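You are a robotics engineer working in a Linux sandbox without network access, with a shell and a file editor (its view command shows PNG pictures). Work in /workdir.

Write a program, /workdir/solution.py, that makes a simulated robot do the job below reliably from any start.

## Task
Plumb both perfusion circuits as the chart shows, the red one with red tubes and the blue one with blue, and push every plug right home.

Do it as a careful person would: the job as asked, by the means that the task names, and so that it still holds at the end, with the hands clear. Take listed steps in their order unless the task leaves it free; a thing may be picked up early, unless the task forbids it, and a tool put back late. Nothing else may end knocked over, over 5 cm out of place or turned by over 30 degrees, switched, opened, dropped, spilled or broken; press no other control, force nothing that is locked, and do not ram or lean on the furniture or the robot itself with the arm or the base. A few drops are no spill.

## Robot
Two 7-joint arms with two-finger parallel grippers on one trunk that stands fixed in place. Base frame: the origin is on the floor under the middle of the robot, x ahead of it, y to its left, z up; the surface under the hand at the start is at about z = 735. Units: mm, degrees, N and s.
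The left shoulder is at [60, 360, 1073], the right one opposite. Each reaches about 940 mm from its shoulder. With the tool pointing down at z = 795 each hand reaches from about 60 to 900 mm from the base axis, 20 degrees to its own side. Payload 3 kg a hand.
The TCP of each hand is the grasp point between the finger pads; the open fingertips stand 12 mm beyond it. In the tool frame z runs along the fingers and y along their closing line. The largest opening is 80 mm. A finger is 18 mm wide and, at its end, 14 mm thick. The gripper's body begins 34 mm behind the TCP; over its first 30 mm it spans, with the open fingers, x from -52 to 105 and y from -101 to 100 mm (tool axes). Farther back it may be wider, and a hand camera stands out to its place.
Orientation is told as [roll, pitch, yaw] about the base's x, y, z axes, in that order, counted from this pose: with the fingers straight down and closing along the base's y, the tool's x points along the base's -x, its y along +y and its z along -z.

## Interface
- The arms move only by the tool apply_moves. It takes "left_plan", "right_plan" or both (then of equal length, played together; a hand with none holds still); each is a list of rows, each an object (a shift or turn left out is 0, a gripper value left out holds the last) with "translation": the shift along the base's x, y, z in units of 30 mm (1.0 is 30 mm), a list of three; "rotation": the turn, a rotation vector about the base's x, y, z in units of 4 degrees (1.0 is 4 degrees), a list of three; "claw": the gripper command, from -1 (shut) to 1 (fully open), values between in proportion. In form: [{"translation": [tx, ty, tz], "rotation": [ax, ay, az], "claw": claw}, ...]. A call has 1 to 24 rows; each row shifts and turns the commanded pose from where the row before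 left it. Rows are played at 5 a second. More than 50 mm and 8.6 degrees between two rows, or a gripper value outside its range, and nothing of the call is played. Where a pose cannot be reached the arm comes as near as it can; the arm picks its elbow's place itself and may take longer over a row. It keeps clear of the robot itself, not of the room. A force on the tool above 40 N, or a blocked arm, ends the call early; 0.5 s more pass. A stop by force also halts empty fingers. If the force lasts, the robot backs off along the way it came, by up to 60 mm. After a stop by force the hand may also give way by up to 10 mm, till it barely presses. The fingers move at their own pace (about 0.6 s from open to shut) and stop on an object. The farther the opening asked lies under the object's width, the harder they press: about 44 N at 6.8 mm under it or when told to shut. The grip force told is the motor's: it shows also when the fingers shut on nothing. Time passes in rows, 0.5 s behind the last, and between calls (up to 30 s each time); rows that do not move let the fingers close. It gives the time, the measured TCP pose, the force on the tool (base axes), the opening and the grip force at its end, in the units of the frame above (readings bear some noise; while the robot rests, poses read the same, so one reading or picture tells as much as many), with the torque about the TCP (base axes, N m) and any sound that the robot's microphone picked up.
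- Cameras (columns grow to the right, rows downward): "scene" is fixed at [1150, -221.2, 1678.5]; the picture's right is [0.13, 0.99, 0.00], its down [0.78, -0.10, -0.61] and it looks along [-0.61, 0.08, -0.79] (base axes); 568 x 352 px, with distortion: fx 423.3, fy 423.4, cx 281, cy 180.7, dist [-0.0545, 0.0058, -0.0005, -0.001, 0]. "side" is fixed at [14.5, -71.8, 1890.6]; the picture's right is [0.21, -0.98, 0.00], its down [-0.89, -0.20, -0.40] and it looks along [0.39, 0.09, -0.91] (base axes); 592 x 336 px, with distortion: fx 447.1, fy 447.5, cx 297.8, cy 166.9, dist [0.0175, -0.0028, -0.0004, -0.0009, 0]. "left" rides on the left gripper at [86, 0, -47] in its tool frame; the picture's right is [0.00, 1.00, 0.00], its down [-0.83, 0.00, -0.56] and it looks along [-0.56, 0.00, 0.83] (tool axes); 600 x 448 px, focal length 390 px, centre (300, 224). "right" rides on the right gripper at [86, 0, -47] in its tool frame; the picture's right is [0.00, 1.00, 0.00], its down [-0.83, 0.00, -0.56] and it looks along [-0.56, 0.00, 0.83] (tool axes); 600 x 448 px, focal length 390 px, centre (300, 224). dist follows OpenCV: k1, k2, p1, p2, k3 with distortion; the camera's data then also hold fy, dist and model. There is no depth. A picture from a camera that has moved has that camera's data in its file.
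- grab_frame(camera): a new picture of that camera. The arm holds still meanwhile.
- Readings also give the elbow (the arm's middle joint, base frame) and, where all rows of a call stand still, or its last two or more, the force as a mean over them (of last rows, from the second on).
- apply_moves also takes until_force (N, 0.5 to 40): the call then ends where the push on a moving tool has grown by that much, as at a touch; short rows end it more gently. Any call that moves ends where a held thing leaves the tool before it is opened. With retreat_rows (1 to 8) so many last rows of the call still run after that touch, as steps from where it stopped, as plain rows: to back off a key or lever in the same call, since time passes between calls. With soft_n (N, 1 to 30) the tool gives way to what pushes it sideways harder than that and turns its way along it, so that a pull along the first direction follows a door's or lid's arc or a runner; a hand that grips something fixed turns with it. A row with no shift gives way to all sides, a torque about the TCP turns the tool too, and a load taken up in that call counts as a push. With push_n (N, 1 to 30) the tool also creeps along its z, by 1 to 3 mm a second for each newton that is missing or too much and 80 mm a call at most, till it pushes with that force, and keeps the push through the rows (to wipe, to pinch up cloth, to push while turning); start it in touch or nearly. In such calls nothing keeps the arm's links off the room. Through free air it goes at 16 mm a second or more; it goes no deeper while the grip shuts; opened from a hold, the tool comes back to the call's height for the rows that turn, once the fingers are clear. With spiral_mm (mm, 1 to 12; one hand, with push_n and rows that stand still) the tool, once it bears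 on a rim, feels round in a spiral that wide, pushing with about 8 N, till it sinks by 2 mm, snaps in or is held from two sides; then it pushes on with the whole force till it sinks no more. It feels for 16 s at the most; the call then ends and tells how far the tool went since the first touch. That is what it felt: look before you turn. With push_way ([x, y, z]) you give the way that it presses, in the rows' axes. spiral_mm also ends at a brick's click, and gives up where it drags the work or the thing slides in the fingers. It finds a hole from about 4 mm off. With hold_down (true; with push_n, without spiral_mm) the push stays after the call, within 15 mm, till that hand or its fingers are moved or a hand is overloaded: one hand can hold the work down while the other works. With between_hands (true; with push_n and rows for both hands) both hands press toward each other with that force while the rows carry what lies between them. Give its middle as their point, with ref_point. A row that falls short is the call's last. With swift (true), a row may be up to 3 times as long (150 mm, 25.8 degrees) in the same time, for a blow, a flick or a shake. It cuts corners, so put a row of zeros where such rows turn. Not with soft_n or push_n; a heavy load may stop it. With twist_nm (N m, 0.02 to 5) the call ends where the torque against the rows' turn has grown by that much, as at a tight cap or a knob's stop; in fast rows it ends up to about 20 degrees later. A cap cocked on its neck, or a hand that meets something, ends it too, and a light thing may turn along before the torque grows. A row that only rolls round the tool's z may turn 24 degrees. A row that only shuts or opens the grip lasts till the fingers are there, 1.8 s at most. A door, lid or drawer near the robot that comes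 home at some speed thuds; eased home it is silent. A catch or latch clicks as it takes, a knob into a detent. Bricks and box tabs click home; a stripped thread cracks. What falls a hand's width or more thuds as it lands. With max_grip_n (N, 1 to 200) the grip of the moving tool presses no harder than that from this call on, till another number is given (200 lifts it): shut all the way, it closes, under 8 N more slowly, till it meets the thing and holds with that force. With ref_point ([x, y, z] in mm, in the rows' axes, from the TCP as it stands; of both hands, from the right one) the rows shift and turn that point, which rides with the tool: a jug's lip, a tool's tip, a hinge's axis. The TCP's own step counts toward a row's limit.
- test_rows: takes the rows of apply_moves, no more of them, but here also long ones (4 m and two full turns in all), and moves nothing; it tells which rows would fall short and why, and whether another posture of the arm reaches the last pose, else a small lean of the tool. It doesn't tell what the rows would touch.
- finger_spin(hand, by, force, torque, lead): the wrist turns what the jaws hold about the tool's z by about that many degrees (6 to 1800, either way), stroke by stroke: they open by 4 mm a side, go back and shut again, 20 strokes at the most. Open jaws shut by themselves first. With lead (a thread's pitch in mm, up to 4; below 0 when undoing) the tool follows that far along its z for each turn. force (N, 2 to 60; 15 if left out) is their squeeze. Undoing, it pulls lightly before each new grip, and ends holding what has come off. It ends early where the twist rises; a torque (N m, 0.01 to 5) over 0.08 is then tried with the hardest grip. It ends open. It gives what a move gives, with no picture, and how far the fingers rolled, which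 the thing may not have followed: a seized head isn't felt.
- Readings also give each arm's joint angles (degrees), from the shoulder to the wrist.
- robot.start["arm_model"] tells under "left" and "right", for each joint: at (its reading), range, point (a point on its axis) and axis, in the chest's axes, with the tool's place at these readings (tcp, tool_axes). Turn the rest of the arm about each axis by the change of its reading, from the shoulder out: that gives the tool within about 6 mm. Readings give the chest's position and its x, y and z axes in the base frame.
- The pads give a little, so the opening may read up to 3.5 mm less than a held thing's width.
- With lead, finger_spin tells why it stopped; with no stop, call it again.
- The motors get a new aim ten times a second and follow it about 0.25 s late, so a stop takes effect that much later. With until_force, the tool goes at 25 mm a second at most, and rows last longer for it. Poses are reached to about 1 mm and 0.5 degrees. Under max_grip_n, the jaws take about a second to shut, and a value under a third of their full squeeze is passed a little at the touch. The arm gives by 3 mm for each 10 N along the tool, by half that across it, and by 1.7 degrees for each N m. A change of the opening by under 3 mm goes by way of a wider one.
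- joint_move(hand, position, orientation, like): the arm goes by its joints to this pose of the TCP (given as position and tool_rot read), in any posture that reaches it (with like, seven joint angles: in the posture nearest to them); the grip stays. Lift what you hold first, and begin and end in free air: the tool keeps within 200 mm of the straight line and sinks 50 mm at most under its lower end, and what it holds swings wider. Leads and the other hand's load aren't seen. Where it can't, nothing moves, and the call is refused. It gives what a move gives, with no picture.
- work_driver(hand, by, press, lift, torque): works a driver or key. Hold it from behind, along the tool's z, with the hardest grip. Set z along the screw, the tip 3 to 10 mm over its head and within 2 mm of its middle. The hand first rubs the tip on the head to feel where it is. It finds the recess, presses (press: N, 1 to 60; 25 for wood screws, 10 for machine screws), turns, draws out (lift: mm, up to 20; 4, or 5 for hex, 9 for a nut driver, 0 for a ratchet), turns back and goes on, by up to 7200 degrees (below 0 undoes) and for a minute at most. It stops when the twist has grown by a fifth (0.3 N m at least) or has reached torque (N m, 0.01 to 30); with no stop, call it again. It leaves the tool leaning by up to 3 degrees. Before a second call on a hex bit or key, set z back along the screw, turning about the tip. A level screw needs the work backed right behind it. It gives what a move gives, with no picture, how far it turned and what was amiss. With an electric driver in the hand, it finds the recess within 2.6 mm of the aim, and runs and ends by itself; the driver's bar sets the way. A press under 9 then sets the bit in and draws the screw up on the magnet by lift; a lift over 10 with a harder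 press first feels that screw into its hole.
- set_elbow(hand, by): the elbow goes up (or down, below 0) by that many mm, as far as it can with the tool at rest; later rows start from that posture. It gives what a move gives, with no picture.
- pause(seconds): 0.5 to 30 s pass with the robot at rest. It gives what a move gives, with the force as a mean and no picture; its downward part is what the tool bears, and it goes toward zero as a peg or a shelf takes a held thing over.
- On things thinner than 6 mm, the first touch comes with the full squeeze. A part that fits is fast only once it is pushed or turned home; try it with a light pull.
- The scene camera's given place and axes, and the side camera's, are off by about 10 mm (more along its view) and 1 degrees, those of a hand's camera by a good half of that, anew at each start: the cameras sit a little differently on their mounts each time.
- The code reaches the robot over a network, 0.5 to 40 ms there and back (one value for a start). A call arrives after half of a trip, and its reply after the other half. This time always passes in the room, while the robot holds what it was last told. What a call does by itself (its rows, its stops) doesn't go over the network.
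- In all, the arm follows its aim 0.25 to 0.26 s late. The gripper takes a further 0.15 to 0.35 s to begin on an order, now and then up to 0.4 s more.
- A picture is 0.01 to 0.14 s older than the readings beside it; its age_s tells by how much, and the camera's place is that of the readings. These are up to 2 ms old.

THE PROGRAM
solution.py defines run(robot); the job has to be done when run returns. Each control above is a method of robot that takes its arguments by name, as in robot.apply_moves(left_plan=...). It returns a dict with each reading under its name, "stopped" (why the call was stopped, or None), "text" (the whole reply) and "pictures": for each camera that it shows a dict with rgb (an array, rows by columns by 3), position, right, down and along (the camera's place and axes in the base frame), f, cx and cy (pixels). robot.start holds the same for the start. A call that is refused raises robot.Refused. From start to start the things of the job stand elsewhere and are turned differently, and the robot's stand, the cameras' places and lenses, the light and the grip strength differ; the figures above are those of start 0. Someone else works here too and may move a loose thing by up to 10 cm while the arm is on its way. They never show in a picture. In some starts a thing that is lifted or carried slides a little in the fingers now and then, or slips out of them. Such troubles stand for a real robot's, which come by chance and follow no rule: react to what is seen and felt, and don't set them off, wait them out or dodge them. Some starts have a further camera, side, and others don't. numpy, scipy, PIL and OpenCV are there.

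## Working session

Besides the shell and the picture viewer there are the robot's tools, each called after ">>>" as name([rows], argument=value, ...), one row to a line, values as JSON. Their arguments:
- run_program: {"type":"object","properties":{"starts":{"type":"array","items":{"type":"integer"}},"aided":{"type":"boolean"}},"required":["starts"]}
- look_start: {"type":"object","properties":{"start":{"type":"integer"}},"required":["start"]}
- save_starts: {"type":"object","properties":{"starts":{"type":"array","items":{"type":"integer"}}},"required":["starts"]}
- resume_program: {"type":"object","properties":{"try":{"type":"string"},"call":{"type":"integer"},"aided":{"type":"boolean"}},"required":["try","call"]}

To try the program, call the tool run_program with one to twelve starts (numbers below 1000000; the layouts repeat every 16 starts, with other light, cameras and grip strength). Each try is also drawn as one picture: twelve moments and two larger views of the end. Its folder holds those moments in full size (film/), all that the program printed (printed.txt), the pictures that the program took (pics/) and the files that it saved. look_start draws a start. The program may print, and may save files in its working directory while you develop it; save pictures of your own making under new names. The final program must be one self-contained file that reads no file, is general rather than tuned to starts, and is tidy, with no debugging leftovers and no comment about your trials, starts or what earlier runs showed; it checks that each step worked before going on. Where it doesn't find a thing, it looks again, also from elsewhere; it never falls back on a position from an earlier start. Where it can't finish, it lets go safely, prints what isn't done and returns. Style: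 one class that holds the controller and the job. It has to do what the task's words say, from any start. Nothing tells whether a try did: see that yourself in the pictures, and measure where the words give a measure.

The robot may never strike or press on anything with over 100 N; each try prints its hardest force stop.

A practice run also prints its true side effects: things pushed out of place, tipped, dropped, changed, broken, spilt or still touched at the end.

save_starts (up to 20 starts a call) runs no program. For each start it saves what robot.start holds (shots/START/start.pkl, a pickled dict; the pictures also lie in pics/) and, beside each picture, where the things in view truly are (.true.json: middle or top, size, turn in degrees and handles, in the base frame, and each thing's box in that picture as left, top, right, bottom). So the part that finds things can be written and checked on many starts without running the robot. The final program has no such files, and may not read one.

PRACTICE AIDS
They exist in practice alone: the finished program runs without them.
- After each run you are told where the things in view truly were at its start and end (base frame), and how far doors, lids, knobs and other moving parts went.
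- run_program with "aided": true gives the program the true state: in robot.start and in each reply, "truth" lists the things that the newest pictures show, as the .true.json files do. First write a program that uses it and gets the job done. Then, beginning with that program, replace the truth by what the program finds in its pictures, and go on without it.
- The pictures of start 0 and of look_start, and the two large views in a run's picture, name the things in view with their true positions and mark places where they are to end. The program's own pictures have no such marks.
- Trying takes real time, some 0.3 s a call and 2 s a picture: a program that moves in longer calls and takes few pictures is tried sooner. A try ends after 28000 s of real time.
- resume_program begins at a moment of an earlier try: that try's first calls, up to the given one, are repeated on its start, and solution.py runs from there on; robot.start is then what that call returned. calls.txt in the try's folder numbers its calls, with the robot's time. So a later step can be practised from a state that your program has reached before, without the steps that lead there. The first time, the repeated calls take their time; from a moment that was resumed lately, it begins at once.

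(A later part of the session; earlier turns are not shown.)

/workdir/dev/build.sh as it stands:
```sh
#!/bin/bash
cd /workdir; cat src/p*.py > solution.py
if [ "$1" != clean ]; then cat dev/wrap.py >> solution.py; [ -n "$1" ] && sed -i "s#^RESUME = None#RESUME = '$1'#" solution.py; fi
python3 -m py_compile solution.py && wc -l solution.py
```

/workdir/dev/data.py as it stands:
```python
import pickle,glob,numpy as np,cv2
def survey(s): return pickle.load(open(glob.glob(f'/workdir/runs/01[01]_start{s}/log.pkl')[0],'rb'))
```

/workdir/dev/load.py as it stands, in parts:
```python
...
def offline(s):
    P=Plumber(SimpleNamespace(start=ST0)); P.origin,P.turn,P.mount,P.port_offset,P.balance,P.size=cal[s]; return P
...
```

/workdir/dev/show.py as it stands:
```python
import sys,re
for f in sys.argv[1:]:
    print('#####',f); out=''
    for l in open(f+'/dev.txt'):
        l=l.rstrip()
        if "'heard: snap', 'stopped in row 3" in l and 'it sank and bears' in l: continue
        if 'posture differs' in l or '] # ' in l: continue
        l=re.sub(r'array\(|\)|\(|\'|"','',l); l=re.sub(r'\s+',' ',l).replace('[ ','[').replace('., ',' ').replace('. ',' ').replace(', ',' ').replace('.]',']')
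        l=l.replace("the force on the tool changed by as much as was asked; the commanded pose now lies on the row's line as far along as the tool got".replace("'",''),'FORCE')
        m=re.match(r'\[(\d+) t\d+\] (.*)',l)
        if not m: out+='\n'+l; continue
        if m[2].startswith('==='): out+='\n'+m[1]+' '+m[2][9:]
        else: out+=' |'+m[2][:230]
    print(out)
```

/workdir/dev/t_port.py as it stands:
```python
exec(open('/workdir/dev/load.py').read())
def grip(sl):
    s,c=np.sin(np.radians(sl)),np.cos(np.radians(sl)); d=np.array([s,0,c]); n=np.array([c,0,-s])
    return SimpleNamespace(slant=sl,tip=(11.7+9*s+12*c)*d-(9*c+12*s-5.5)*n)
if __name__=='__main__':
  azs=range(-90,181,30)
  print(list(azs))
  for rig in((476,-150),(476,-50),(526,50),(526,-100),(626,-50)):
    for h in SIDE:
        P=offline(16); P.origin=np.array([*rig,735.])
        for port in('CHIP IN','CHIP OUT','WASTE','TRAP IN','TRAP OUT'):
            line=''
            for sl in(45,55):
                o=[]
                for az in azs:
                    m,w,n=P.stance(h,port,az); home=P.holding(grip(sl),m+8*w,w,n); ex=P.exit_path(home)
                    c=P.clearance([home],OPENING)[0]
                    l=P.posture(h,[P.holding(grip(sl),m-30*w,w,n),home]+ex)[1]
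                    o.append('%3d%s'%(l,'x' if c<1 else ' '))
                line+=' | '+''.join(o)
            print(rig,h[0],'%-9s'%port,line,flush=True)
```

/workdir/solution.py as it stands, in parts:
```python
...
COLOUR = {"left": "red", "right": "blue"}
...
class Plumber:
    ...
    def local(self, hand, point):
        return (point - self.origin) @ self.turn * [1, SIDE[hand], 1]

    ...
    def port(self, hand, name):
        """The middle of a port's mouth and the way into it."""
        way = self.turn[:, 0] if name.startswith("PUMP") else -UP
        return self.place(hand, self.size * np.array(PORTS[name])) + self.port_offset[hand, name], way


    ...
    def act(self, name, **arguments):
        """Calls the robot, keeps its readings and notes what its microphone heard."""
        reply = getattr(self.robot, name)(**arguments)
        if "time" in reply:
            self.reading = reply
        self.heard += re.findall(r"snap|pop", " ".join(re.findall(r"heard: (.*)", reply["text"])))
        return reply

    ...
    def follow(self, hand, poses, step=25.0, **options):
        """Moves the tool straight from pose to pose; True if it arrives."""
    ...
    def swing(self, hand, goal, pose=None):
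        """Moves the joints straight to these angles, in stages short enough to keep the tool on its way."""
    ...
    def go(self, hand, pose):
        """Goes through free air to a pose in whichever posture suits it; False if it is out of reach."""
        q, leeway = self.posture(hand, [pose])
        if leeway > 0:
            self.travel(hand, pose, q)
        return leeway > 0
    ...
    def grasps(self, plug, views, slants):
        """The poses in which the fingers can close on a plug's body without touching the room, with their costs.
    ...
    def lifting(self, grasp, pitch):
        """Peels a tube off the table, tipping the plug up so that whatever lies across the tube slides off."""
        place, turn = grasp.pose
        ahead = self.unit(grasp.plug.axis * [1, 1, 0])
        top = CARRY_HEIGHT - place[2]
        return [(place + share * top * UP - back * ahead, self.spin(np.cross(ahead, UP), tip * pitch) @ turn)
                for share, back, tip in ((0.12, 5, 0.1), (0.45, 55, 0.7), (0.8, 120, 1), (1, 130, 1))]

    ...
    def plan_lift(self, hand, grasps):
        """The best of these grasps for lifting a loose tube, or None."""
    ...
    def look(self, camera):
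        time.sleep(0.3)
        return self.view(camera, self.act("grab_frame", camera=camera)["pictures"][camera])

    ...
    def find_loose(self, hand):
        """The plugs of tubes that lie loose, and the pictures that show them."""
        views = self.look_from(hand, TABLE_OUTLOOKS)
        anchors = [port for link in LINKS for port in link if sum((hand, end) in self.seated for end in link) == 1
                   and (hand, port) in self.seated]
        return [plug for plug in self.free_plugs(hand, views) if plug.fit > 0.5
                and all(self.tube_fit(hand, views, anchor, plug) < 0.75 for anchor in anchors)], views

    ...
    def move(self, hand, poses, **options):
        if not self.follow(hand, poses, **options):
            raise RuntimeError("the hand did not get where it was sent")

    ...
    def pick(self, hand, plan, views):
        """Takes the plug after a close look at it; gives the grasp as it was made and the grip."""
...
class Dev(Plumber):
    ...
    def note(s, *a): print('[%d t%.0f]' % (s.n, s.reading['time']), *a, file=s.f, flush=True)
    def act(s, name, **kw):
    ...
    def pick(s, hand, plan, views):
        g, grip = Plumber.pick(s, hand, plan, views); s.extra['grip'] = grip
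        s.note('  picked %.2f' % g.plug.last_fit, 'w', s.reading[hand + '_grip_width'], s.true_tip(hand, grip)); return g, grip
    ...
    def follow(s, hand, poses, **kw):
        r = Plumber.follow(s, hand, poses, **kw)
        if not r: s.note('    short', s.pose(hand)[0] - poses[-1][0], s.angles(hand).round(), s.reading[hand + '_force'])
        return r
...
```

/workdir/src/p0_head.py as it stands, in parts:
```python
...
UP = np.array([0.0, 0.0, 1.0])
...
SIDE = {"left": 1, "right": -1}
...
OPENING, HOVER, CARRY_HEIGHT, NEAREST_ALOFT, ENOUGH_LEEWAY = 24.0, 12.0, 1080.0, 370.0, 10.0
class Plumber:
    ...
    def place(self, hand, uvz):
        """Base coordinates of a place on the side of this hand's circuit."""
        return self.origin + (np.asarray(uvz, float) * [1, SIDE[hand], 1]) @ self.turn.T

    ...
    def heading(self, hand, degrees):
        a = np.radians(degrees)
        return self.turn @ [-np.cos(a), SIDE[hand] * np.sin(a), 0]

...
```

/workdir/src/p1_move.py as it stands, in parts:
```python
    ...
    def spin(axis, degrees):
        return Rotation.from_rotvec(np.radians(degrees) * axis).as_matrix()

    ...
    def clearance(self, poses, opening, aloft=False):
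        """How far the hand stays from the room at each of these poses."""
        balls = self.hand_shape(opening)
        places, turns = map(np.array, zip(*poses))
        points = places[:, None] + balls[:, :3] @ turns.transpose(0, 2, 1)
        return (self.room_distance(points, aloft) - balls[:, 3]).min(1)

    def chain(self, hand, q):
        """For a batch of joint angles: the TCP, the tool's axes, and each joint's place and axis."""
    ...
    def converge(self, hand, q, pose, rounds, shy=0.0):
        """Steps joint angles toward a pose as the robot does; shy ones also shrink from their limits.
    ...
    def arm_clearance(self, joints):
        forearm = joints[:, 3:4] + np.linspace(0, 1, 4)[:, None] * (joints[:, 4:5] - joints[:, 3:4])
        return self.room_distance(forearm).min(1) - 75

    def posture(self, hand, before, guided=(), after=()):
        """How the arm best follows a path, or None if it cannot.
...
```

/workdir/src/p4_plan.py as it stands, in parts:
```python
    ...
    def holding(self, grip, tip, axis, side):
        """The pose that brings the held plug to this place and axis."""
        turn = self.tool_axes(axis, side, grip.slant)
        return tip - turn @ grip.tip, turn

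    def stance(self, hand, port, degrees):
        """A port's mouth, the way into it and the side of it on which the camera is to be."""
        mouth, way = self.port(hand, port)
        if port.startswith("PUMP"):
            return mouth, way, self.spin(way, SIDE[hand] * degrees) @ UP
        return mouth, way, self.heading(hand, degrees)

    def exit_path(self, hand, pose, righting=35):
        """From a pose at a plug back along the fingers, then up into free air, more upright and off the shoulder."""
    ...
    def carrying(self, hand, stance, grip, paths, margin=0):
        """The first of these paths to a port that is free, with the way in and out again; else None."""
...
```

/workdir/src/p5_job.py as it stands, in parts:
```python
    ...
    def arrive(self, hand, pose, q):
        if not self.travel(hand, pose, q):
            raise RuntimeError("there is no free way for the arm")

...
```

View /workdir/start0/pics/000_scene.png

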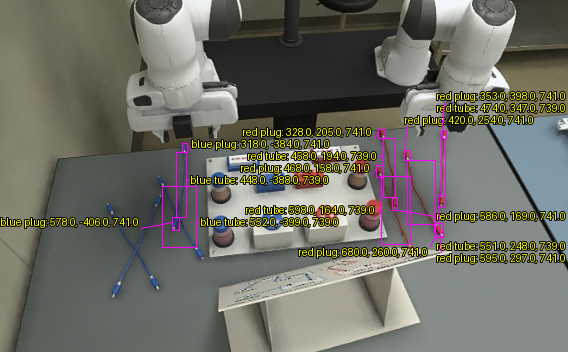

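```bash
cd /workdir; python3 - <<'E'
import pickle,glob
for f in sorted(glob.glob('runs/015_start39/log/*'))[-16:]:
    d=pickle.load(open(f,'rb')); print(d['n'],d['cam'],d['tag'],len(d['seated']))
E
cat runs/013_start42/printed.txt | tail -20; python3 dev/show.py runs/013_start42 | cut -c1-330 | head -30
```

```text
418 right pick 13
420 right insert 13
427 left inspect 14
429 left inspect 14
431 left inspect 14
433 left inspect 14
435 left inspect 14
437 left inspect 14
439 left inspect 14
442 right inspect 14
444 right inspect 14
446 right inspect 14
448 right inspect 14
450 right inspect 14
452 right inspect 14
454 right inspect 14
red CHIP OUT: the arm refused a move
seated 16 calls 417
##### runs/013_start42
 |cal True 8 [576.6 0.2 734.9] 1.0029251827212549
25 left PUMP IN None cpu 9 |plugs 3 [-110 492 6]0.82 [-186 259 6]0.81 [-186 339 6]0.80 [-104 305 6]0.80 [106 288 6]0.79 [183 356 6]0.78 [106 366 6]0.77 [170 407 7]0.76 |plan 226 1.2s [-185.6 339.3 6.3] slant 45 skew 0 cost 0.2 pitch 45 stance 15 tail 0 lee 18 [-7 11 8 143 2 46 7] |picked [-185.4 339.4 6.4] fit 0.83 0.96 w 11.8 F
50 left FEED PUMP IN cpu 24 |plugs 3 [-185 39 2]0.84 [-186 261 6]0.66 |tube PUMP IN [-184.9 39.1 2.2] [-0.86 -0.3 -0.42] 1.00 |plan 38 0.5s [-184.9 39.1 2.2] slant 45 skew 0 cost 1.4 pitch 0 stance 100 tail None lee 30 [37 -0 -0 140 13 43 39] |picked [-184.9 39.1 2.4] fit 0.88 0.97 w 12.6 F [0.3 0.2 0.1] [13.1 0 24.9] 45.0 truea
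71 right PUMP IN None cpu 41 |plugs 3 [-37 345 6]0.77 [-99 384 6]0.76 [-140 308 6]0.75 [-89 250 6]0.75 [244 425 6]0.72 [152 310 7]0.71 [199 298 7]0.63 [191 417 6]0.54 |plan 147 10.8s [-140.4 308.4 5.8] slant 62 skew 0 cost 3.2 pitch 45 stance 15 tail 0 lee 17 [1 1 5 143 2 46 8] |picked [-140.1 308.7 5.8] fit 0.75 0.94 w 11.8 F [
95 right FEED PUMP IN cpu 62 |plugs 3 [-184 97 1]0.86 [-136 121 43]0.42 |tube PUMP IN [-183.7 97.4 1.3] [-0.77 -0.06 -0.64] 0.97 |tube PUMP IN [-135.7 120.8 43 ] [0.04 -0.92 0.39] 0.89 |plan 49 0.3s [-183.7 97.4 1.3] slant 45 skew 0 cost 0.2 pitch 0 stance 100 tail None lee 25 [36 -6 -0 146 2 42 31] |picked [-183.8 97.3 1.5] fit
116 left PUMP OUT None cpu 77 |plugs 3 [-110 492 7]0.84 [-185 260 6]0.81 [-104 305 6]0.81 [105 287 6]0.79 [170 407 6]0.76 [183 356 7]0.59 |plan 156 1.1s [-185.5 259.5 6.5] slant 45 skew 0 cost 0.2 pitch 45 stance 0 tail 0 lee 19 [10 -3 1 139 7 64 13] |picked [-185.4 259.5 6.4] fit 0.83 0.94 w 11.9 F [-1.0 -0.2 -0.5] [11.9 -0 26.
141 right PUMP OUT None cpu 89 |plugs 3 [-99 384 6]0.77 [-37 345 6]0.76 [-89 250 6]0.76 [244 425 7]0.73 [191 417 8]0.55 [199 298 8]0.50 |plan 101 25.1s [-99.3 383.9 6.1] slant 62 skew 0 cost 3.2 pitch 25 stance 0 tail 0 lee 18 [-5 15 1 135 1 41 2] |picked [-99.3 383.9 6.1] fit 0.80 0.98 w 11.9 F [0.2 0.1 -0.3] [17.1 -0 20.5] 62.
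165 left TRAP IN PUMP OUT cpu 124 |plugs 3 [-190 37 2]0.87 |tube PUMP OUT [-189.8 36.8 1.5] [-0.87 -0.01 -0.5] 1.00 |plan 45 0.3s [-189.8 36.8 1.5] slant 45 skew 0 cost 0.2 pitch 0 stance 0 tail None lee 14 [50 2 -10 136 6 47 37] |picked [-189.8 36.7 1.4] fit 0.89 0.98 w 12.2 F [-0.1 0.3 -0.5] [15.1 0 23 ] 45.0 truealong,side 0.
187 right TRAP IN PUMP OUT cpu 137 |plugs 3 [-186 69 1]0.82 |tube PUMP OUT [-185.9 68.9 1.5] [-0.84 -0.21 -0.51] 1.00 |plan 42 0.3s [-185.9 68.9 1.5] slant 45 skew 0 cost 0.2 pitch 0 stance 0 tail None lee 14 [52 0 -14 138 3 47 23] |apply_moves [stopped in row 5 right hand: FORCE] |short [0.3 0.8 2.8] [29 27 9 134 3 32 21] [-1.1
209 left TRAP OUT None cpu 149 |plugs 3 [-109 492 6]0.83 [-104 305 6]0.80 [170 407 7]0.77 [183 356 7]0.60 |plan 115 2.7s [170.4 407  6.6] slant 45 skew 0 cost 0.2 pitch 45 stance -12 tail 60 lee 9 [25 35 -30 117 65 23 108] |picked [170.3 406.5 6.5] fit 0.82 0.96 w 12.0 F [-0.2 0.2 0.2] [11.3 0 23.9] 45.0 truealong,side -0.4 1.7 
235 left CHIP IN TRAP OUT cpu 161 |plugs 3 [-104 306 7]0.86 [-75 256 1]0.84 |tube TRAP OUT [-75.1 255.9 1.2] [-0.27 0.62 -0.73] 0.97 |plan 50 0.3s [-75.1 255.9 1.2] slant 45 skew 0 cost 0.2 pitch 0 stance -15 tail None lee 11 [-70 -37 84 140 48 55 -86] |picked [-75.1 255.7 1.8] fit 0.84 0.98 w 11.8 F [0.4 -0.3 -0.6] [15.3 -0 22.
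256 right TRAP OUT None cpu 169 |plugs 3 [-89 250 6]0.77 [-37 345 6]0.76 [244 425 6]0.73 [199 299 8]0.50 |plan 41 15.7s [-36.9 344.6 5.9] slant 55 skew 0 cost 1.8 pitch 0 stance -12 tail 60 lee 12 [-1 24 0 120 5 49 12] |picked [-37 344.7 6 ] fit 0.77 0.98 w 11.7 F [-0.6 -0.3 -0.5] [15.2 0 24.2] 55.2 truealong,side 77.1 1.3 |inse
283 right CHIP IN TRAP OUT cpu 191 |plugs 3 [-88 250 6]0.72 [-63 248 5]0.68 |tube TRAP OUT [-88 250.5 6.4] [-0.98 0.21 0.0] 0.89 |tube TRAP OUT [-62.7 247.9 5.1] [-0.15 -0.49 -0.86] 1.00 |plan 51 0.5s [-62.7 247.9 5.1] slant 50 skew 0 cost 0.8 pitch 0 stance -15 tail None lee 14 [-79 -67 83 139 77 79 -111] |picked [-63 248 4.9] 
304 left CHIP OUT None cpu 199 |plugs 3 [-104 305 6]0.79 [183 356 7]0.62 |plan 47 40.8s [183.2 356.3 7.3] slant 55 skew 0 cost 1.8 pitch 25 stance -10 tail 95 lee 10 [-67 70 80 113 -87 63 -130] |picked [182.9 355.9 6.2] fit 0.80 0.91 w 11.9 F [0.2 -0.3 0.6] [16.4 -0 23.4] 55.0 truealong,side 0.5 0.8 |!!! setback the arm refused 
326 left CHIP OUT None cpu 246 |plugs 3 [-145 491 7]0.86 [12 244 6]0.80 |plan 64 0.4s [-144.9 491.2 7 ] slant 45 skew 0 cost 0.2 pitch 45 stance -10 tail 95 lee 21 [-6 10 -0 146 -32 38 -37] |picked [-144.6 490.9 6.4] fit 0.87 0.94 w 11.6 F [-0.7 0.8 -0.3] [11.6 0 25.3] 45.0 truealong,side 0.3 0.5 |insert depth 8.5 side -0.2 lat 
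350 left WASTE CHIP OUT cpu 252 |plugs 3 [-37 329 1]0.88 |tube CHIP OUT [-37.1 328.5 1.4] [0.1 0.79 -0.61] 1.00 |plan 57 0.3s [-37.1 328.5 1.4] slant 45 skew 0 cost 0.2 pitch 0 stance 85 tail None lee 32 [9 7 -2 142 -5 32 -86] |picked [-37.3 328.4 1.8] fit 0.90 0.93 w 12.4 F [0.1 0.1 -0.5] [13.6 -0 22.4] 45.1 truealong,side -0.6
370 right CHIP OUT None cpu 257 |plugs 3 [-88 250 6]0.78 [200 299 9]0.50 |plan 3 0.5s [-88.5 250.1 6 ] slant 45 skew -30 cost 15.2 pitch 45 stance -10 tail 95 lee 15 [11 10 -7 130 19 55 35] |picked [-83.5 241.7 6.2] fit 0.77 0.95 w 12.0 F [0.8 -0.3 0.3] [11.8 0 23.9] 45.1 truealong,side 5.5 0.7 |insert depth 2.0 side -0.1 lat 0.
396 right WASTE CHIP OUT cpu 264 |plugs 3 [-24 323 1]0.87 |tube CHIP OUT [-23.7 323 1 ] [0.16 -0.77 -0.62] 1.00 |plan 57 0.3s [-23.7 323  1 ] slant 45 skew 0 cost 0.2 pitch 0 stance 85 tail None lee 35 [10 7 -3 139 -4 34 -91] |picked [-24 323.2 1.2] fit 0.88 0.91 w 12.2 F [0.0 0.3 1.0] [14.5 -0 22.7] 45.1 truealong,side -0.1 0.8
```

View /workdir/runs/013_start42/film.png

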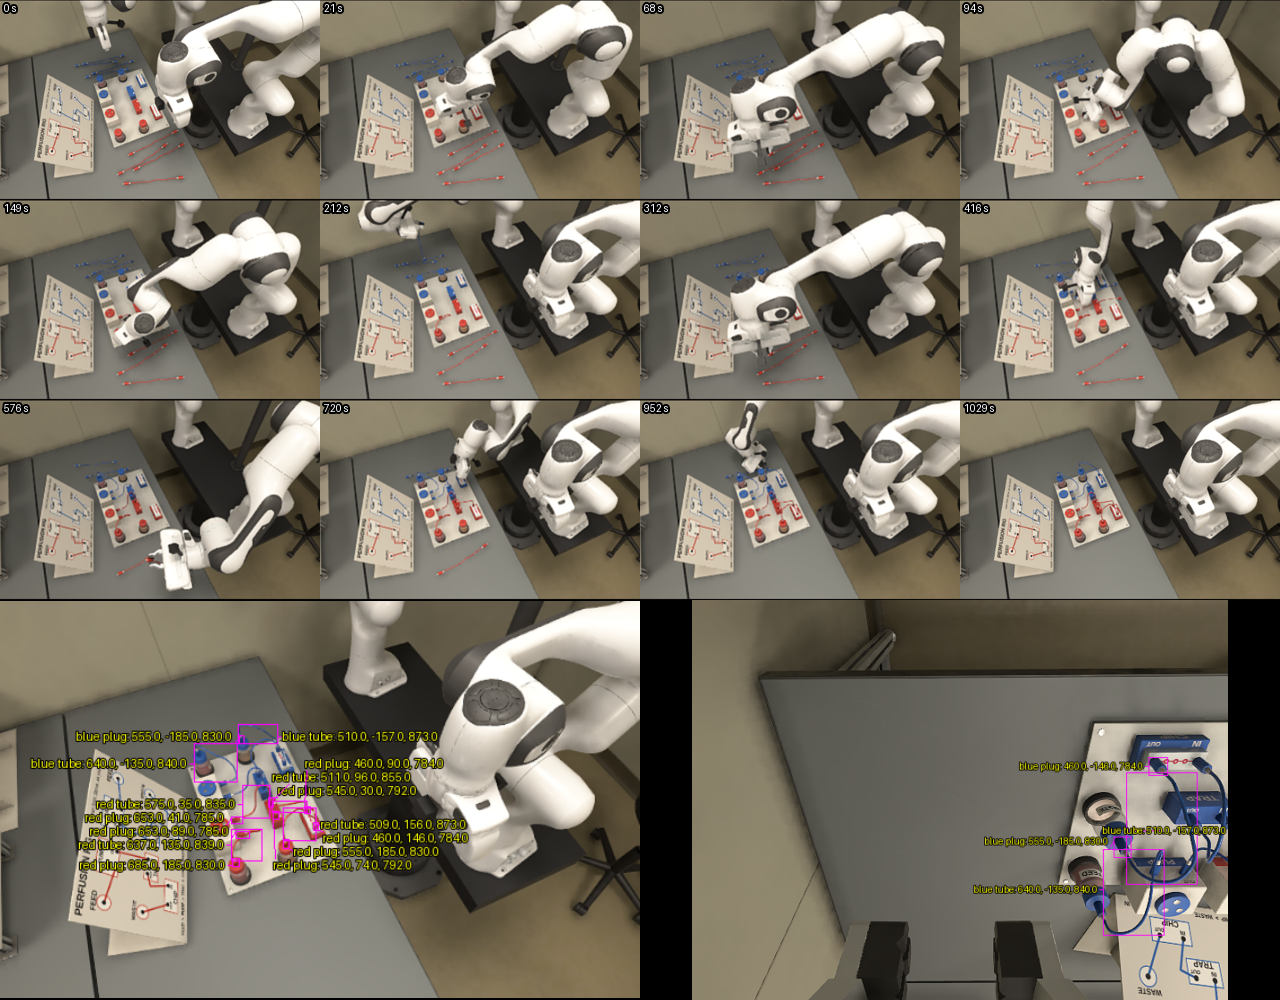

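```bash
cd /workdir; cat > dev/t_near.py <<'E'
exec(open('/workdir/dev/t_port.py').read().split("if __name__")[0])
def flat(P,h,st,g,tail,stops=((85,230,1),(85,100,1),(60,70,1),(30,50,.5),(0,30,0),(0,12,0))):
    m,w,n=st; o=P.heading(h,tail); yaw=np.angle(complex(*-o[:2])/complex(*n[:2]),deg=True)
    return [P.holding(g,m+a*o+z*UP,w,P.spin(UP,sh*yaw)@n) for a,z,sh in stops]
if __name__=='__main__':
 for rig in((477,-164),(501,-144),(526,-146),(503,-58)):
    h='right'; P=offline(16); P.origin=np.array([*rig,735.]); base={(k,p) for k in SIDE for p in('FEED','PUMP IN','PUMP OUT','TRAP IN')}
    for extra in({(h,'CHIP IN'),(h,'TRAP OUT')},set()):
      P.seated=base|extra
      for sl in(40,45,55):
        line=''
        for az in(-22,-33,-42,-50,-58,-66,-75):
            st=P.stance(h,'CHIP OUT',az); m,w,n=st; g=grip(sl); home=P.holding(g,m+8*w,w,n); c=P.clearance([home],OPENING)[0]
            a0=P.posture(h,[P.holding(g,m-12*w,w,n),home]+P.exit_path(h,home)[:2])
            path=flat(P,h,st,g,100); r=P.carrying(h,st,g,[path]); a=r and P.posture(h,r.path[:1],r.path[1:],r.leaving)
            line+=' |%d: c%3d h%3d p%s'%(az,c,a0.leeway if a0 else -1,'  x' if r is None else '%3d'%(a.leeway if a else -1))
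        print(rig,len(extra),sl,line,flush=True)
E
time python3 dev/t_near.py
```

```text
(477, -164) 2 40  |-22: c  4 h -1 p -1 |-33: c  2 h 10 p -1 |-42: c -2 h 13 p  x |-50: c -3 h  5 p  x |-58: c -5 h  0 p  x |-66: c -3 h  6 p  x |-75: c -7 h 14 p  x
(477, -164) 2 45  |-22: c  4 h -1 p -1 |-33: c  1 h  7 p -1 |-42: c -3 h 11 p  x |-50: c -5 h  4 p  x |-58: c -8 h  0 p  x |-66: c -6 h  9 p  x |-75: c -8 h 15 p  x
(477, -164) 2 55  |-22: c  4 h -1 p  x |-33: c  2 h 12 p  x |-42: c -4 h  7 p  x |-50: c -8 h  0 p  x |-58: c-13 h  7 p  x |-66: c-12 h 14 p  x |-75: c-16 h 18 p  x
(477, -164) 0 40  |-22: c  4 h -1 p -1 |-33: c  4 h  6 p -1 |-42: c  4 h 13 p -1 |-50: c  4 h -1 p -1 |-58: c  4 h  1 p -1 |-66: c  4 h  4 p -1 |-75: c  4 h 14 p -1
(477, -164) 0 45  |-22: c  4 h -1 p -1 |-33: c  4 h  7 p -1 |-42: c  4 h 11 p -1 |-50: c  4 h  4 p -1 |-58: c  4 h  0 p -1 |-66: c  4 h  9 p -1 |-75: c  4 h 15 p  0
(477, -164) 0 55  |-22: c  4 h -1 p -1 |-33: c  4 h 12 p -1 |-42: c  4 h  7 p -1 |-50: c  4 h  0 p -1 |-58: c  1 h  7 p  0 |-66: c -1 h 14 p  x |-75: c -2 h 17 p  x
(501, -144) 2 40  |-22: c  4 h  3 p -1 |-33: c  2 h 13 p -1 |-42: c -2 h 10 p  x |-50: c -3 h  3 p  x |-58: c -5 h  6 p  x |-66: c -3 h 12 p  x |-75: c -7 h 17 p  x
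(501, -144) 2 45  |-22: c  4 h  3 p -1 |-33: c  1 h 15 p -1 |-42: c -3 h  9 p  x |-50: c -5 h  2 p  x |-58: c -8 h  9 p  x |-66: c -6 h 13 p  x |-75: c -8 h 16 p  x
(501, -144) 2 55  |-22: c  4 h  7 p  x |-33: c  2 h 16 p  x |-42: c -4 h  5 p  x |-50: c -8 h  6 p  x |-58: c-13 h 15 p  x |-66: c-12 h 16 p  x |-75: c-16 h 19 p  x
(501, -144) 0 40  |-22: c  4 h  3 p -1 |-33: c  4 h 15 p  0 |-42: c  4 h 10 p -1 |-50: c  4 h  3 p -1 |-58: c  4 h  5 p  4 |-66: c  4 h 13 p  8 |-75: c  4 h 16 p  9
(501, -144) 0 45  |-22: c  4 h  5 p -1 |-33: c  4 h 15 p  0 |-42: c  4 h 10 p -1 |-50: c  4 h  2 p -1 |-58: c  4 h 10 p  4 |-66: c  4 h 12 p  8 |-75: c  4 h 17 p  8
(501, -144) 0 55  |-22: c  4 h  7 p -1 |-33: c  4 h 16 p -1 |-42: c  4 h  6 p -1 |-50: c  4 h  6 p  2 |-58: c  1 h 15 p  6 |-66: c -1 h 18 p  x |-75: c -2 h 19 p  x
(526, -146) 2 40  |-22: c  4 h  8 p  2 |-33: c  2 h 14 p -1 |-42: c -2 h 11 p  x |-50: c -3 h  5 p  x |-58: c -5 h 10 p  x |-66: c -3 h 15 p  x |-75: c -7 h 17 p  x
(526, -146) 2 45  |-22: c  4 h  8 p -1 |-33: c  1 h 16 p  7 |-42: c -3 h 10 p  x |-50: c -5 h  5 p  x |-58: c -8 h 12 p  x |-66: c -6 h 16 p  x |-75: c -8 h 19 p  x
(526, -146) 2 55  |-22: c  4 h  7 p  x |-33: c  2 h 17 p  x |-42: c -4 h  7 p  x |-50: c -8 h  9 p  x |-58: c-13 h 13 p  x |-66: c-12 h 17 p  x |-75: c-16 h 22 p  x
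(526, -146) 0 40  |-22: c  4 h  9 p -1 |-33: c  4 h 17 p -1 |-42: c  4 h 11 p -1 |-50: c  4 h  5 p  3 |-58: c  4 h 10 p  8 |-66: c  4 h 15 p 14 |-75: c  4 h 17 p 15
(526, -146) 0 45  |-22: c  4 h  7 p  2 |-33: c  4 h 15 p  8 |-42: c  4 h  7 p -1 |-50: c  4 h  5 p  2 |-58: c  4 h 10 p 10 |-66: c  4 h 16 p 14 |-75: c  4 h 17 p 14
(526, -146) 0 55  |-22: c  4 h  7 p -1 |-33: c  4 h 17 p -1 |-42: c  4 h  7 p -1 |-50: c  4 h  9 p  4 |-58: c  1 h 11 p 10 |-66: c -1 h 18 p  x |-75: c -2 h 22 p  x
(503, -58) 2 40  |-22: c  4 h 17 p -1 |-33: c  2 h  7 p  2 |-42: c -2 h 12 p  x |-50: c -3 h 15 p  x |-58: c -5 h 18 p  x |-66: c -3 h 20 p  x |-75: c -7 h 24 p  x
(503, -58) 2 45  |-22: c  4 h 17 p  0 |-33: c  1 h  4 p  2 |-42: c -3 h 12 p  x |-50: c -5 h 16 p  x |-58: c -8 h 18 p  x |-66: c -6 h 21 p  x |-75: c -8 h 21 p  x
(503, -58) 2 55  |-22: c  4 h 14 p  x |-33: c  2 h  9 p  x |-42: c -4 h 14 p  x |-50: c -8 h 18 p  x |-58: c-13 h 21 p  x |-66: c-12 h 21 p  x |-75: c-16 h 17 p  x
(503, -58) 0 40  |-22: c  4 h 17 p -1 |-33: c  4 h  5 p -1 |-42: c  4 h 11 p 10 |-50: c  4 h 16 p 15 |-58: c  4 h 17 p 17 |-66: c  4 h 20 p 16 |-75: c  4 h 20 p 17
(503, -58) 0 45  |-22: c  4 h 17 p  3 |-33: c  4 h  6 p  2 |-42: c  4 h 12 p  8 |-50: c  4 h 17 p 16 |-58: c  4 h 18 p 17 |-66: c  4 h 22 p 17 |-75: c  4 h 20 p 18
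(503, -58) 0 55  |-22: c  4 h 14 p -1 |-33: c  4 h  9 p  2 |-42: c  4 h 13 p 12 |-50: c  4 h 17 p 15 |-58: c  1 h 18 p 18 |-66: c -1 h 19 p  x |-75: c -2 h 18 p  x
real	0m39.852s
user	0m39.768s
sys	0m0.174s
```

```bash
cd /workdir; cat > dev/t_near2.py <<'E'
exec(open('/workdir/dev/t_near.py').read().split("if __name__")[0])
h='right'; P=offline(16); P.origin=np.array([477,-164,735.])
print(P.model[h]['range'].T)
for az in(-10,-22,-33,-42,-50,-58,-66,-75,-90):
    m,w,n=P.stance(h,'CHIP OUT',az); home=P.holding(grip(45),m+8*w,w,n)
    seeds=np.clip([0,0,0,120,0,60,-45]+P.rng.normal(size=(600,7))*[55,35,55,15,75,45,90],*P.model[h]['range'].T)
    q,l=P.converge(h,seeds,home,40,np.arange(600)[:,None]%2)
    o=np.argsort(-l); seen=[]
    for i in o:
        if l[i]<=0 or len(seen)>=3: break
        if all(np.abs(q[i]-q[j]).max()>50 for j in seen):
            seen.append(i); print(az,'%.0f'%l[i],q[i].round().astype(int),'arm %.0f'%P.arm_clearance(P.chain(h,q[i][None])[2])[0],end=' | ')
    print()
E
time python3 dev/t_near2.py
```

```text
Traceback (most recent call last):
  File "/workdir/dev/t_near2.py", line 1, in <module>
    exec(open('/workdir/dev/t_near.py').read().split("if __name__")[0])
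    ~~~~^^^^^^^^^^^^^^^^^^^^^^^^^^^^^^^^^^^^^^^^^^^^^^^^^^^^^^^^^^^^^^^
  File "<string>", line 1
    exec(open('/workdir/dev/t_port.py').read().split("
                                                     ^
SyntaxError: unterminated string literal (detected at line 1)

real	0m0.107s
user	0m0.079s
sys	0m0.022s
```

```bash
cd /workdir; cat >> dev/load.py <<'E'
def grip(sl):
    s,c=np.sin(np.radians(sl)),np.cos(np.radians(sl)); d=np.array([s,0,c]); n=np.array([c,0,-s])
    return SimpleNamespace(slant=sl,tip=(11.7+9*s+12*c)*d-(9*c+12*s-5.5)*n)
def tailplug(P,h,u,v,head,tilt=38):
    a=P.heading(h,head)*np.cos(np.radians(tilt))-UP*np.sin(np.radians(tilt)); tip=P.place(h,(u,v,1.3))
    return SimpleNamespace(tip=tip,axis=a,centre=tip-19*a)
E
sed -i "1s#.*#exec(open('/workdir/dev/load.py').read())#" dev/t_near2.py; time python3 dev/t_near2.py
```

```text
[[-164.  -99. -164.    6. -164.  -33. -209.]
 [ 164.   99.  164.  174.  164.  179.  119.]]

-22 8 [-44 -73 134 163 147  18 -23] arm 46 | -22 7 [136  73 -46 163 146  18 -22] arm 46 | -22 6 [ 105   32  -68  164 -144   20 -148] arm 53 | 
-33 16 [-56 -64 133 158 139   6 -19] arm 73 | -33 16 [ 109   45  -68  158 -139    6 -137] arm 86 | -33 16 [124  64 -47 158 139   6 -18] arm 73 | 
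-42 20 [ -70  -54  111  154 -135   -5 -131] arm 107 | -42 20 [112  56 -44 154 135  -5 -17] arm 73 | -42 19 [ 110   54  -69  154 -136   -5 -131] arm 107 | 
-50 18 [100  50 -39 149 136 -15 -19] arm 73 | -50 18 [ 109   61  -69  149 -136  -15 -123] arm 124 | -50 18 [ -71  -61  111  149 -136  -15 -123] arm 124 | 
-58 11 [-89 -48 144 143 143 -22 -25] arm 54 | -58 10 [ 107   65  -67  144 -140  -23 -112] arm 118 | -58 10 [ 89  47 -35 144 140 -23 -22] arm 55 | 
-66 13 [ 133  -32 -111  160  -91   75 -190] arm 59 | -66 13 [ -45   30   68  160  -90   72 -190] arm 56 | -66 12 [   6   11   21  161  -80   50 -191] arm 37 | 
-75 17 [ 129  -44 -108  157  -89   87 -186] arm 84 | -75 17 [ -52   47   73  157  -90   89 -186] arm 88 | -75 16 [  -1   13   28  158  -72   54 -191] arm 45 | 
-90 23 [ 123  -70 -104  151  -90  111 -178] arm 123 | -90 23 [ -56   67   76  151  -89  108 -178] arm 121 | -90 20 [  -8   17   34  153  -61   59 -189] arm 63 | 
real	0m5.839s
user	0m5.800s
sys	0m0.190s
```

```bash
cd /workdir; cat > dev/t_near3.py <<'E'
exec(open('/workdir/dev/load.py').read())
def path(P,h,st,g,tail,stops):
    m,w,n=st; o=P.heading(h,tail); yaw=np.angle(complex(*-o[:2])/complex(*n[:2]),deg=True); out=[]
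    for a,z,t,sh in stops:
        R=P.spin(UP,sh*yaw); lean=P.spin(np.cross(UP,-(R@n)),t)@R
        out.append(P.holding(g,m+a*o+z*UP,lean@w,lean@n))
    return out+[P.holding(g,m-12*w,w,n)]
if __name__=='__main__':
 for rig in((477,-164),(501,-144),(503,-58)):
    h='right'; P=offline(16); P.origin=np.array([*rig,735.]); P.seated={(k,p) for k in SIDE for p in('FEED','PUMP IN','PUMP OUT','TRAP IN')}|{(h,'CHIP IN'),(h,'TRAP OUT')}
    for tilt in(0,20,45):
      for away in (60,110):
        line=''
        for sh in(0,.3,.6,1):
            st=P.stance(h,'CHIP OUT',-33); g=grip(45)
            p=path(P,h,st,g,100,((away,230,tilt,sh),(away,100,tilt,sh),(away*.7,70,tilt*.6,sh*.7),(away*.35,50,tilt*.4,sh*.3),(0,30,0,0)))
            r=P.carrying(h,st,g,[p]); a=r and P.posture(h,r.path[:1],r.path[1:],r.leaving)
            line+=' | sh%.1f %s'%(sh,'  x' if r is None else '%3d'%(a.leeway if a else -1))
        print(rig,tilt,away,line,flush=True)
E
time python3 dev/t_near3.py
```

```text
(477, -164) 0 60  | sh0.0   2 | sh0.3  -1 | sh0.6  -1 | sh1.0  -1
(477, -164) 0 110  | sh0.0  -1 | sh0.3  -1 | sh0.6  -1 | sh1.0  -1
(477, -164) 20 60  | sh0.0  -1 | sh0.3  -1 | sh0.6  -1 | sh1.0  -1
(477, -164) 20 110  | sh0.0  -1 | sh0.3  -1 | sh0.6  -1 | sh1.0  -1
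(477, -164) 45 60  | sh0.0  -1 | sh0.3  -1 | sh0.6  -1 | sh1.0  -1
(477, -164) 45 110  | sh0.0  -1 | sh0.3  -1 | sh0.6  -1 | sh1.0  -1
(501, -144) 0 60  | sh0.0   5 | sh0.3  -1 | sh0.6  -1 | sh1.0  -1
(501, -144) 0 110  | sh0.0   2 | sh0.3  -1 | sh0.6  -1 | sh1.0  -1
(501, -144) 20 60  | sh0.0  -1 | sh0.3  -1 | sh0.6  -1 | sh1.0  -1
(501, -144) 20 110  | sh0.0  -1 | sh0.3  -1 | sh0.6  -1 | sh1.0  -1
(501, -144) 45 60  | sh0.0  -1 | sh0.3  -1 | sh0.6  -1 | sh1.0  -1
(501, -144) 45 110  | sh0.0   0 | sh0.3  -1 | sh0.6  -1 | sh1.0   0
(503, -58) 0 60  | sh0.0  -1 | sh0.3   0 | sh0.6   3 | sh1.0   2
(503, -58) 0 110  | sh0.0   2 | sh0.3  -1 | sh0.6   2 | sh1.0   2
(503, -58) 20 60  | sh0.0   0 | sh0.3   4 | sh0.6   5 | sh1.0   4
(503, -58) 20 110  | sh0.0  -1 | sh0.3   3 | sh0.6   3 | sh1.0   4
(503, -58) 45 60  | sh0.0   5 | sh0.3   5 | sh0.6   5 | sh1.0   4
(503, -58) 45 110  | sh0.0   5 | sh0.3   5 | sh0.6   5 | sh1.0   5
real	0m12.014s
user	0m11.995s
sys	0m0.190s
```

```bash
cd /workdir; python3 dev/show.py runs/015_start39 | cut -c1-100; ls runs/015_start39 | head -30; python3 - <<'E'
import pickle
d=pickle.load(open('/workdir/runs/015_start39/log/0418.pkl','rb'))
for t in d['truth'][:6]: print(t)
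E
```

```text
##### runs/015_start39
 |cal True 8 [525.8 -100.4 735.3] 1.003565916009208
25 left PUMP IN None cpu 9 |plugs 3 6 |plan 498 0s [-168 376 7] sl45 sk0 c0 p45 lee21 |plan 2 0s st-
50 left FEED PUMP IN cpu 23 |plugs 3 1 |tube [-180 125 2] 1.00/0.85 |plan 212 0s [-180 125 2] sl45 s
71 right PUMP IN None cpu 30 |plugs 3 7 |plan 486 0s [-82 454 6] sl45 sk0 c0 p45 lee31 |plan 2 0s st
96 right FEED PUMP IN cpu 43 |plugs 3 1 |tube [-178 128 3] 1.00/0.82 |plan 212 0s [-178 128 3] sl45 
119 left PUMP OUT None cpu 57 |plugs 3 4 |plan 282 1s [-92 351 6] sl45 sk0 c0 p25 lee21 |plan 2 0s s
146 right PUMP OUT None cpu 69 |plugs 3 5 |plan 330 0s [-188 385 7] sl45 sk0 c0 p45 lee23 |plan 2 0s
172 left TRAP IN PUMP OUT cpu 78 |plugs 3 1 |tube [-191 59 2] 1.00/0.85 |plan 168 0s [-191 59 2] sl4
194 right TRAP IN PUMP OUT cpu 88 |plugs 3 1 |tube [-187 52 2] 1.00/0.81 |plan 188 0s [-187 52 2] sl
218 left TRAP OUT None cpu 102 |plugs 3 2 |plan 147 1s [110 404 6] sl50 sk0 c2 p25 lee8 |plan 12 1s 
249 left CHIP IN TRAP OUT cpu 116 |plugs 3 2 |tube [54 246 1] 1.00/0.87 |plan 20 0s None |!!! setbac
258 left CHIP IN TRAP OUT cpu 122 |plugs 3 3 |tube [54 247 1] 1.00/0.88 |tube [82 90 26] 0.58/0.43 |
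266 left CHIP IN TRAP OUT cpu 129 |plugs 3 2 |tube [54 247 1] 1.00/0.83 |plan 24 0s None |!!! setbac
274 right TRAP OUT None cpu 137 |plugs 3 3 |plan 120 1s [-71 316 6] sl50 sk0 c1 p25 lee18 |plan 12 0
301 right CHIP IN TRAP OUT cpu 148 |plugs 3 2 |tube [-44 285 6] 0.67/0.84 |tube [69 244 1] 1.00/0.75
311 right CHIP IN TRAP OUT cpu 158 |plugs 3 2 |tube [-44 285 6] 0.75/0.83 |tube [69 244 1] 1.00/0.71
320 right CHIP IN TRAP OUT cpu 166 |plugs 3 2 |tube [-44 285 7] 0.75/0.84 |tube [70 243 1] 1.00/0.76
329 left CHIP OUT None cpu 174 |plugs 3 2 |tube [52 246 2] 0.72/0.72 |plan 63 0s [52 246 2] sl70 sk0
356 left WASTE CHIP OUT cpu 182 |plugs 3 2 |tube [-9 315 1] 0.97/0.83 |tube [54 247 1] 0.72/0.71 |pl
377 right CHIP OUT None cpu 190 |plugs 3 2 |tube [-44 284 5] 0.72/0.74 |tube [70 244 1] 0.86/0.64 |p
403 right WASTE CHIP OUT cpu 198 |plugs 3 2 |tube [-13 317 2] 1.00/0.84 |tube [70 244 1] 0.58/0.74 |
calls.txt
dev.txt
film
film.png
log
pics
printed.txt
solution.py
state0025.pkl
state0050.pkl
state0071.pkl
state0096.pkl
state0119.pkl
state0146.pkl
state0172.pkl
state0194.pkl
state0218.pkl
state0249.pkl
state0258.pkl
state0266.pkl
state0274.pkl
state0301.pkl
state0311.pkl
state0320.pkl
state0329.pkl
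state0356.pkl
state0377.pkl
state0403.pkl
{'name': 'red tube', 'centre': [458.0, 56.0, 873.0], 'corners': [[505.0, 83.0, 880.0], [505.0, 85.0, 856.0], [409.0, 45.0, 819.0], [409.0, 45.0, 824.0]], 'top_z': 909.0}
{'name': 'red plug', 'centre': [410.0, 46.0, 784.0], 'size': [13.0, 13.0, 30.0], 'yaw': -80.0, 'tilt': 0, 'foot_top_z': [769.0, 799.0]}
{'name': 'red plug', 'centre': [505.0, 85.0, 830.0], 'size': [13.0, 13.0, 30.0], 'yaw': 1.0, 'tilt': 0, 'foot_top_z': [815.0, 845.0]}
{'name': 'red tube', 'centre': [525.0, -69.0, 839.0], 'corners': [[582.0, -59.0, 787.0], [582.0, -59.0, 787.0], [493.0, -71.0, 846.0], [493.0, -71.0, 856.0]], 'top_z': 886.0}
{'name': 'red plug', 'centre': [603.0, -59.0, 786.0], 'size': [13.0, 13.0, 30.0], 'yaw': 90.0, 'tilt': 86, 'foot_top_z': [778.0, 793.0]}
{'name': 'red plug', 'centre': [495.0, -70.0, 792.0], 'size': [13.0, 13.0, 30.0], 'yaw': 90.0, 'tilt': 0, 'foot_top_z': [777.0, 807.0]}
```

```bash
cd /workdir; cat > dev/exp_lib.py <<'E'

def xpath(P,h,st,g,tail,stops,own=True):
    m,w,n=st; o=P.heading(h,tail); facing=n if w[2]<-.5 else w
    yaw=np.angle(complex(*-o[:2])/complex(*facing[:2]),deg=True); out=[]
    for a,z,t,sh in stops:
        R=P.spin(UP,sh*yaw); lean=P.spin(np.cross(UP,-(R@n) if own else o),t)@R
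        out.append(P.holding(g,m+a*o+z*UP,lean@w,lean@n))
    return out+[P.holding(g,m-12*w,w,n)]
def xtake(s,hand):
    plugs,views=s.find_loose(hand); plan=s.plan_lift(hand,[g for p in plugs for g in s.grasps(p,views,(45,50))])
    grasp,grip=s.pick(hand,plan,views); s.move(hand,s.lifting(grasp,plan.pitch),step=15); return grip
def xtail(s,hand,known,cams=('scene',)):
    T=[]
    for c in cams:
        try: s.look(c)
        except s.robot.Refused: continue
        T+=[np.array(t['centre']) for t in s.truth if t['name']==COLOUR[hand]+' plug']
        T=[c for c in T if all(np.linalg.norm(c-k)>8 for k in known) and 45<np.linalg.norm(c-s.pose(hand)[0])<290]
        if T: break
    return T
def xknown(s,hand):
    s.look('scene'); K=[np.array(t['centre']) for t in s.truth if t['name']==COLOUR[hand]+' plug']
    return [k for k in K if k[2]<850]+[m-7*w for m,w in (s.port(*k) for k in s.seated)]
E
cat > dev/exp3.py <<'E'
def run(robot):
    s=Dev(robot); h='left'; s.extra=dict(step=(h,'x',None))
    try:
        grip=xtake(s,h); known=xknown(s,h); at=s.place(h,(20,330,300))
        def pose(st,tilt,d):
            n=s.heading(h,st); lean=s.spin(np.cross(UP,s.heading(h,d)),tilt); return s.holding(grip,at,lean@-UP,lean@n)
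        def say(tag):
            for wait in (0.5,6):
                s.act('pause',seconds=wait); T=xtail(s,h,known); d=[s.local(h,t)-s.local(h,at) for t in T if t[2]>800]
                s.note(tag,wait,[('r%.0f head%.0f dz%.0f'%(np.hypot(*x[:2]),np.degrees(np.arctan2(x[1],-x[0]))%360,x[2])) for x in d])
        P=[pose(-80,45,100),pose(-80,0,0),pose(-20,0,0),pose(-20,20,90),pose(-20,45,90),pose(-20,70,90),pose(-20,0,90),pose(-20,45,160),pose(-20,0,0)]
        arm=s.posture(h,P[:1],P[1:3]); s.arrive(h,P[0],arm.q); say('st-80 tilt45 nat')
        for p,tag in zip(P[1:],('st-80 flat','st-20 flat','tilt20 to90','tilt45 to90','tilt70 to90','flat again','tilt45 nat','flat')):
            if not s.follow(h,[p]): s.go(h,p)
            say(tag)
        for az,tail,stops in ((-60,95,((85,230,0,1),(85,100,0,1),(60,70,0,1),(30,50,0,.5),(0,30,0,0))),
                              (-60,95,((110,230,0,1),(110,90,0,1),(60,60,0,1),(30,45,0,.5),(0,30,0,0))),
                              (-60,95,((95,280,45,1),(95,100,45,1),(70,70,30,.7),(35,50,20,.3),(0,30,0,0))),
                              (-45,100,((85,230,0,1),(85,100,0,1),(60,70,0,1),(30,50,0,.5),(0,30,0,0))),
                              (-70,110,((50,230,0,1),(50,100,0,1),(30,50,0,.5),(0,30,0,0)))):
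            st=s.stance(h,'CHIP IN',az); p=xpath(s,h,st,grip,tail,stops); r=s.carrying(h,st,grip,[p]); a=r and s.posture(h,p[:1],p[1:],r.leaving)
            if not a: s.note('no way',az,tail,r is None); continue
            s.arrive(h,p[0],a.q)
            for q,ps in a.waypoints: s.swing(h,q,ps)
            s.note('lay',az,tail,stops[1],'lee%.0f'%a.leeway,[s.local(h,t).round() for t in xtail(s,h,known,('scene','side',h))])
            for q,ps in a.waypoints[-2::-1]+[(a.q,p[0])]: s.swing(h,q,ps)
    except Exception: traceback.print_exc(file=s.f)
E
dev/build.sh /workdir/runs/015_start39/state0218.pkl; cat dev/exp_lib.py dev/exp3.py >> solution.py
```

```text
1079 solution.py
```

>>> resume_program(try="015_start39", call=218, aided=true)

```text
start 39: the program ran to its end; ended at 728 s after 134 calls; force stops 1, the hardest at 40 N; side effects: pf red0 a is still touched; picture: runs/016_start39/film.png
truly, at the start (base frame, mm): red tube middle [625.0, 202.0, 739.0]; red plug middle [494.0, 194.0, 741.0], turned -87.0 degrees; red plug middle [755.0, 209.0, 741.0], turned -87.0 degrees; red tube middle [580.0, 258.0, 739.0]; red plug middle [449.0, 251.0, 741.0], turned -88.0 degrees; red plug middle [711.0, 265.0, 741.0], turned -88.0 degrees; red tube middle [502.0, 255.0, 741.0]; red plug middle [374.0, 275.0, 741.0], turned -92.0 degrees; red plug middle [617.0, 198.0, 745.0], turned -127.0 degrees; red tube middle [500.0, 355.0, 739.0]; red plug middle [377.0, 401.0, 741.0], turned -111.0 degrees; red plug middle [623.0, 309.0, 741.0], turned -111.0 degrees; blue tube middle [627.0, -366.0, 739.0]; blue plug middle [497.0, -383.0, 741.0], turned -83.0 degrees; blue plug middle [757.0, -349.0, 741.0], turned -83.0 degrees; blue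 tube middle [596.0, -447.0, 739.0]
truly, at the end (base frame, mm): red tube middle [446.0, 91.0, 996.0]; red plug middle [427.0, 37.0, 1022.0], turned -19.0 degrees; red plug middle [461.0, 136.0, 879.0], turned -20.0 degrees; red tube middle [472.0, -52.0, 783.0]; red plug middle [601.0, -59.0, 785.0], turned 90.0 degrees; red plug middle [352.0, -56.0, 745.0], turned 93.0 degrees; red tube middle [473.0, -22.0, 782.0]; red plug middle [355.0, -42.0, 745.0], turned 110.0 degrees; red tube middle [500.0, 355.0, 739.0]; red plug middle [377.0, 401.0, 741.0], turned -111.0 degrees; red plug middle [623.0, 309.0, 741.0], turned -111.0 degrees; blue tube middle [627.0, -366.0, 739.0]; blue plug middle [497.0, -383.0, 741.0], turned -83.0 degrees; blue plug middle [757.0, -349.0, 741.0], turned -83.0 degrees; blue tube middle [596.0, -447.0, 739.0]; blue plug middle [468.0, -419.0, 741.0], turned -102.0 degrees
```

```bash
cd /workdir; grep -v "posture differs\|\] #" runs/016_start39/dev.txt | cut -c1-260; cat runs/016_start39/calls.txt | sed -n 1,6p
```

```text
[227 t542]   plugs 3 2
[227 t542]   plan 48 1s [-48. 293.   6.] sl45 sk0 c0 p0 lee35
[235 t558]   picked 0.91 w 11.6 true 0.5 0.3
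[241 t569] st-80 tilt45 nat 0.5 ['r142 head100 dz-146']
[243 t576] st-80 tilt45 nat 6 ['r131 head101 dz-152']
[246 t580] st-80 flat 0.5 ['r107 head101 dz-119']
[248 t586] st-80 flat 6 ['r100 head101 dz-124']
[251 t591] st-20 flat 0.5 ['r88 head150 dz-131']
[253 t598] st-20 flat 6 ['r89 head155 dz-131']
[256 t601] tilt20 to90 0.5 ['r92 head150 dz-140']
[258 t608] tilt20 to90 6 ['r92 head150 dz-140']
[261 t611] tilt45 to90 0.5 ['r98 head136 dz-159']
[263 t618] tilt45 to90 6 ['r98 head136 dz-159']
[266 t621] tilt70 to90 0.5 ['r99 head132 dz-184']
[268 t628] tilt70 to90 6 ['r99 head132 dz-184']
[271 t632] flat again 0.5 ['r87 head153 dz-132']
[273 t639] flat again 6 ['r87 head155 dz-132']
[276 t643] tilt45 nat 0.5 ['r94 head159 dz-172']
[278 t650] tilt45 nat 6 ['r94 head159 dz-172']
[281 t654] flat 0.5 ['r87 head160 dz-133']
[283 t660] flat 6 ['r87 head160 dz-133']
[292 t670] lay -60 95 (85, 100, 0, 1) lee16 [array([-66., 277.,   9.])]
[306 t683] lay -60 95 (110, 90, 0, 1) lee16 [array([-91., 280.,   9.])]
[320 t697] lay -60 95 (95, 100, 45, 1) lee18 [array([-86., 279.,   9.])]
[334 t711] lay -45 100 (85, 100, 0, 1) lee18 [array([-68., 273.,   9.])]
[347 t723] lay -70 110 (50, 100, 0, 1) lee15 [array([-54., 275.,   9.])]
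1 1.6 s apply_moves
2 3.6 s joint_move
3 5.1 s apply_moves
4 6.8 s joint_move
5 7.2 s grab_frame
6 7.6 s grab_frame
```

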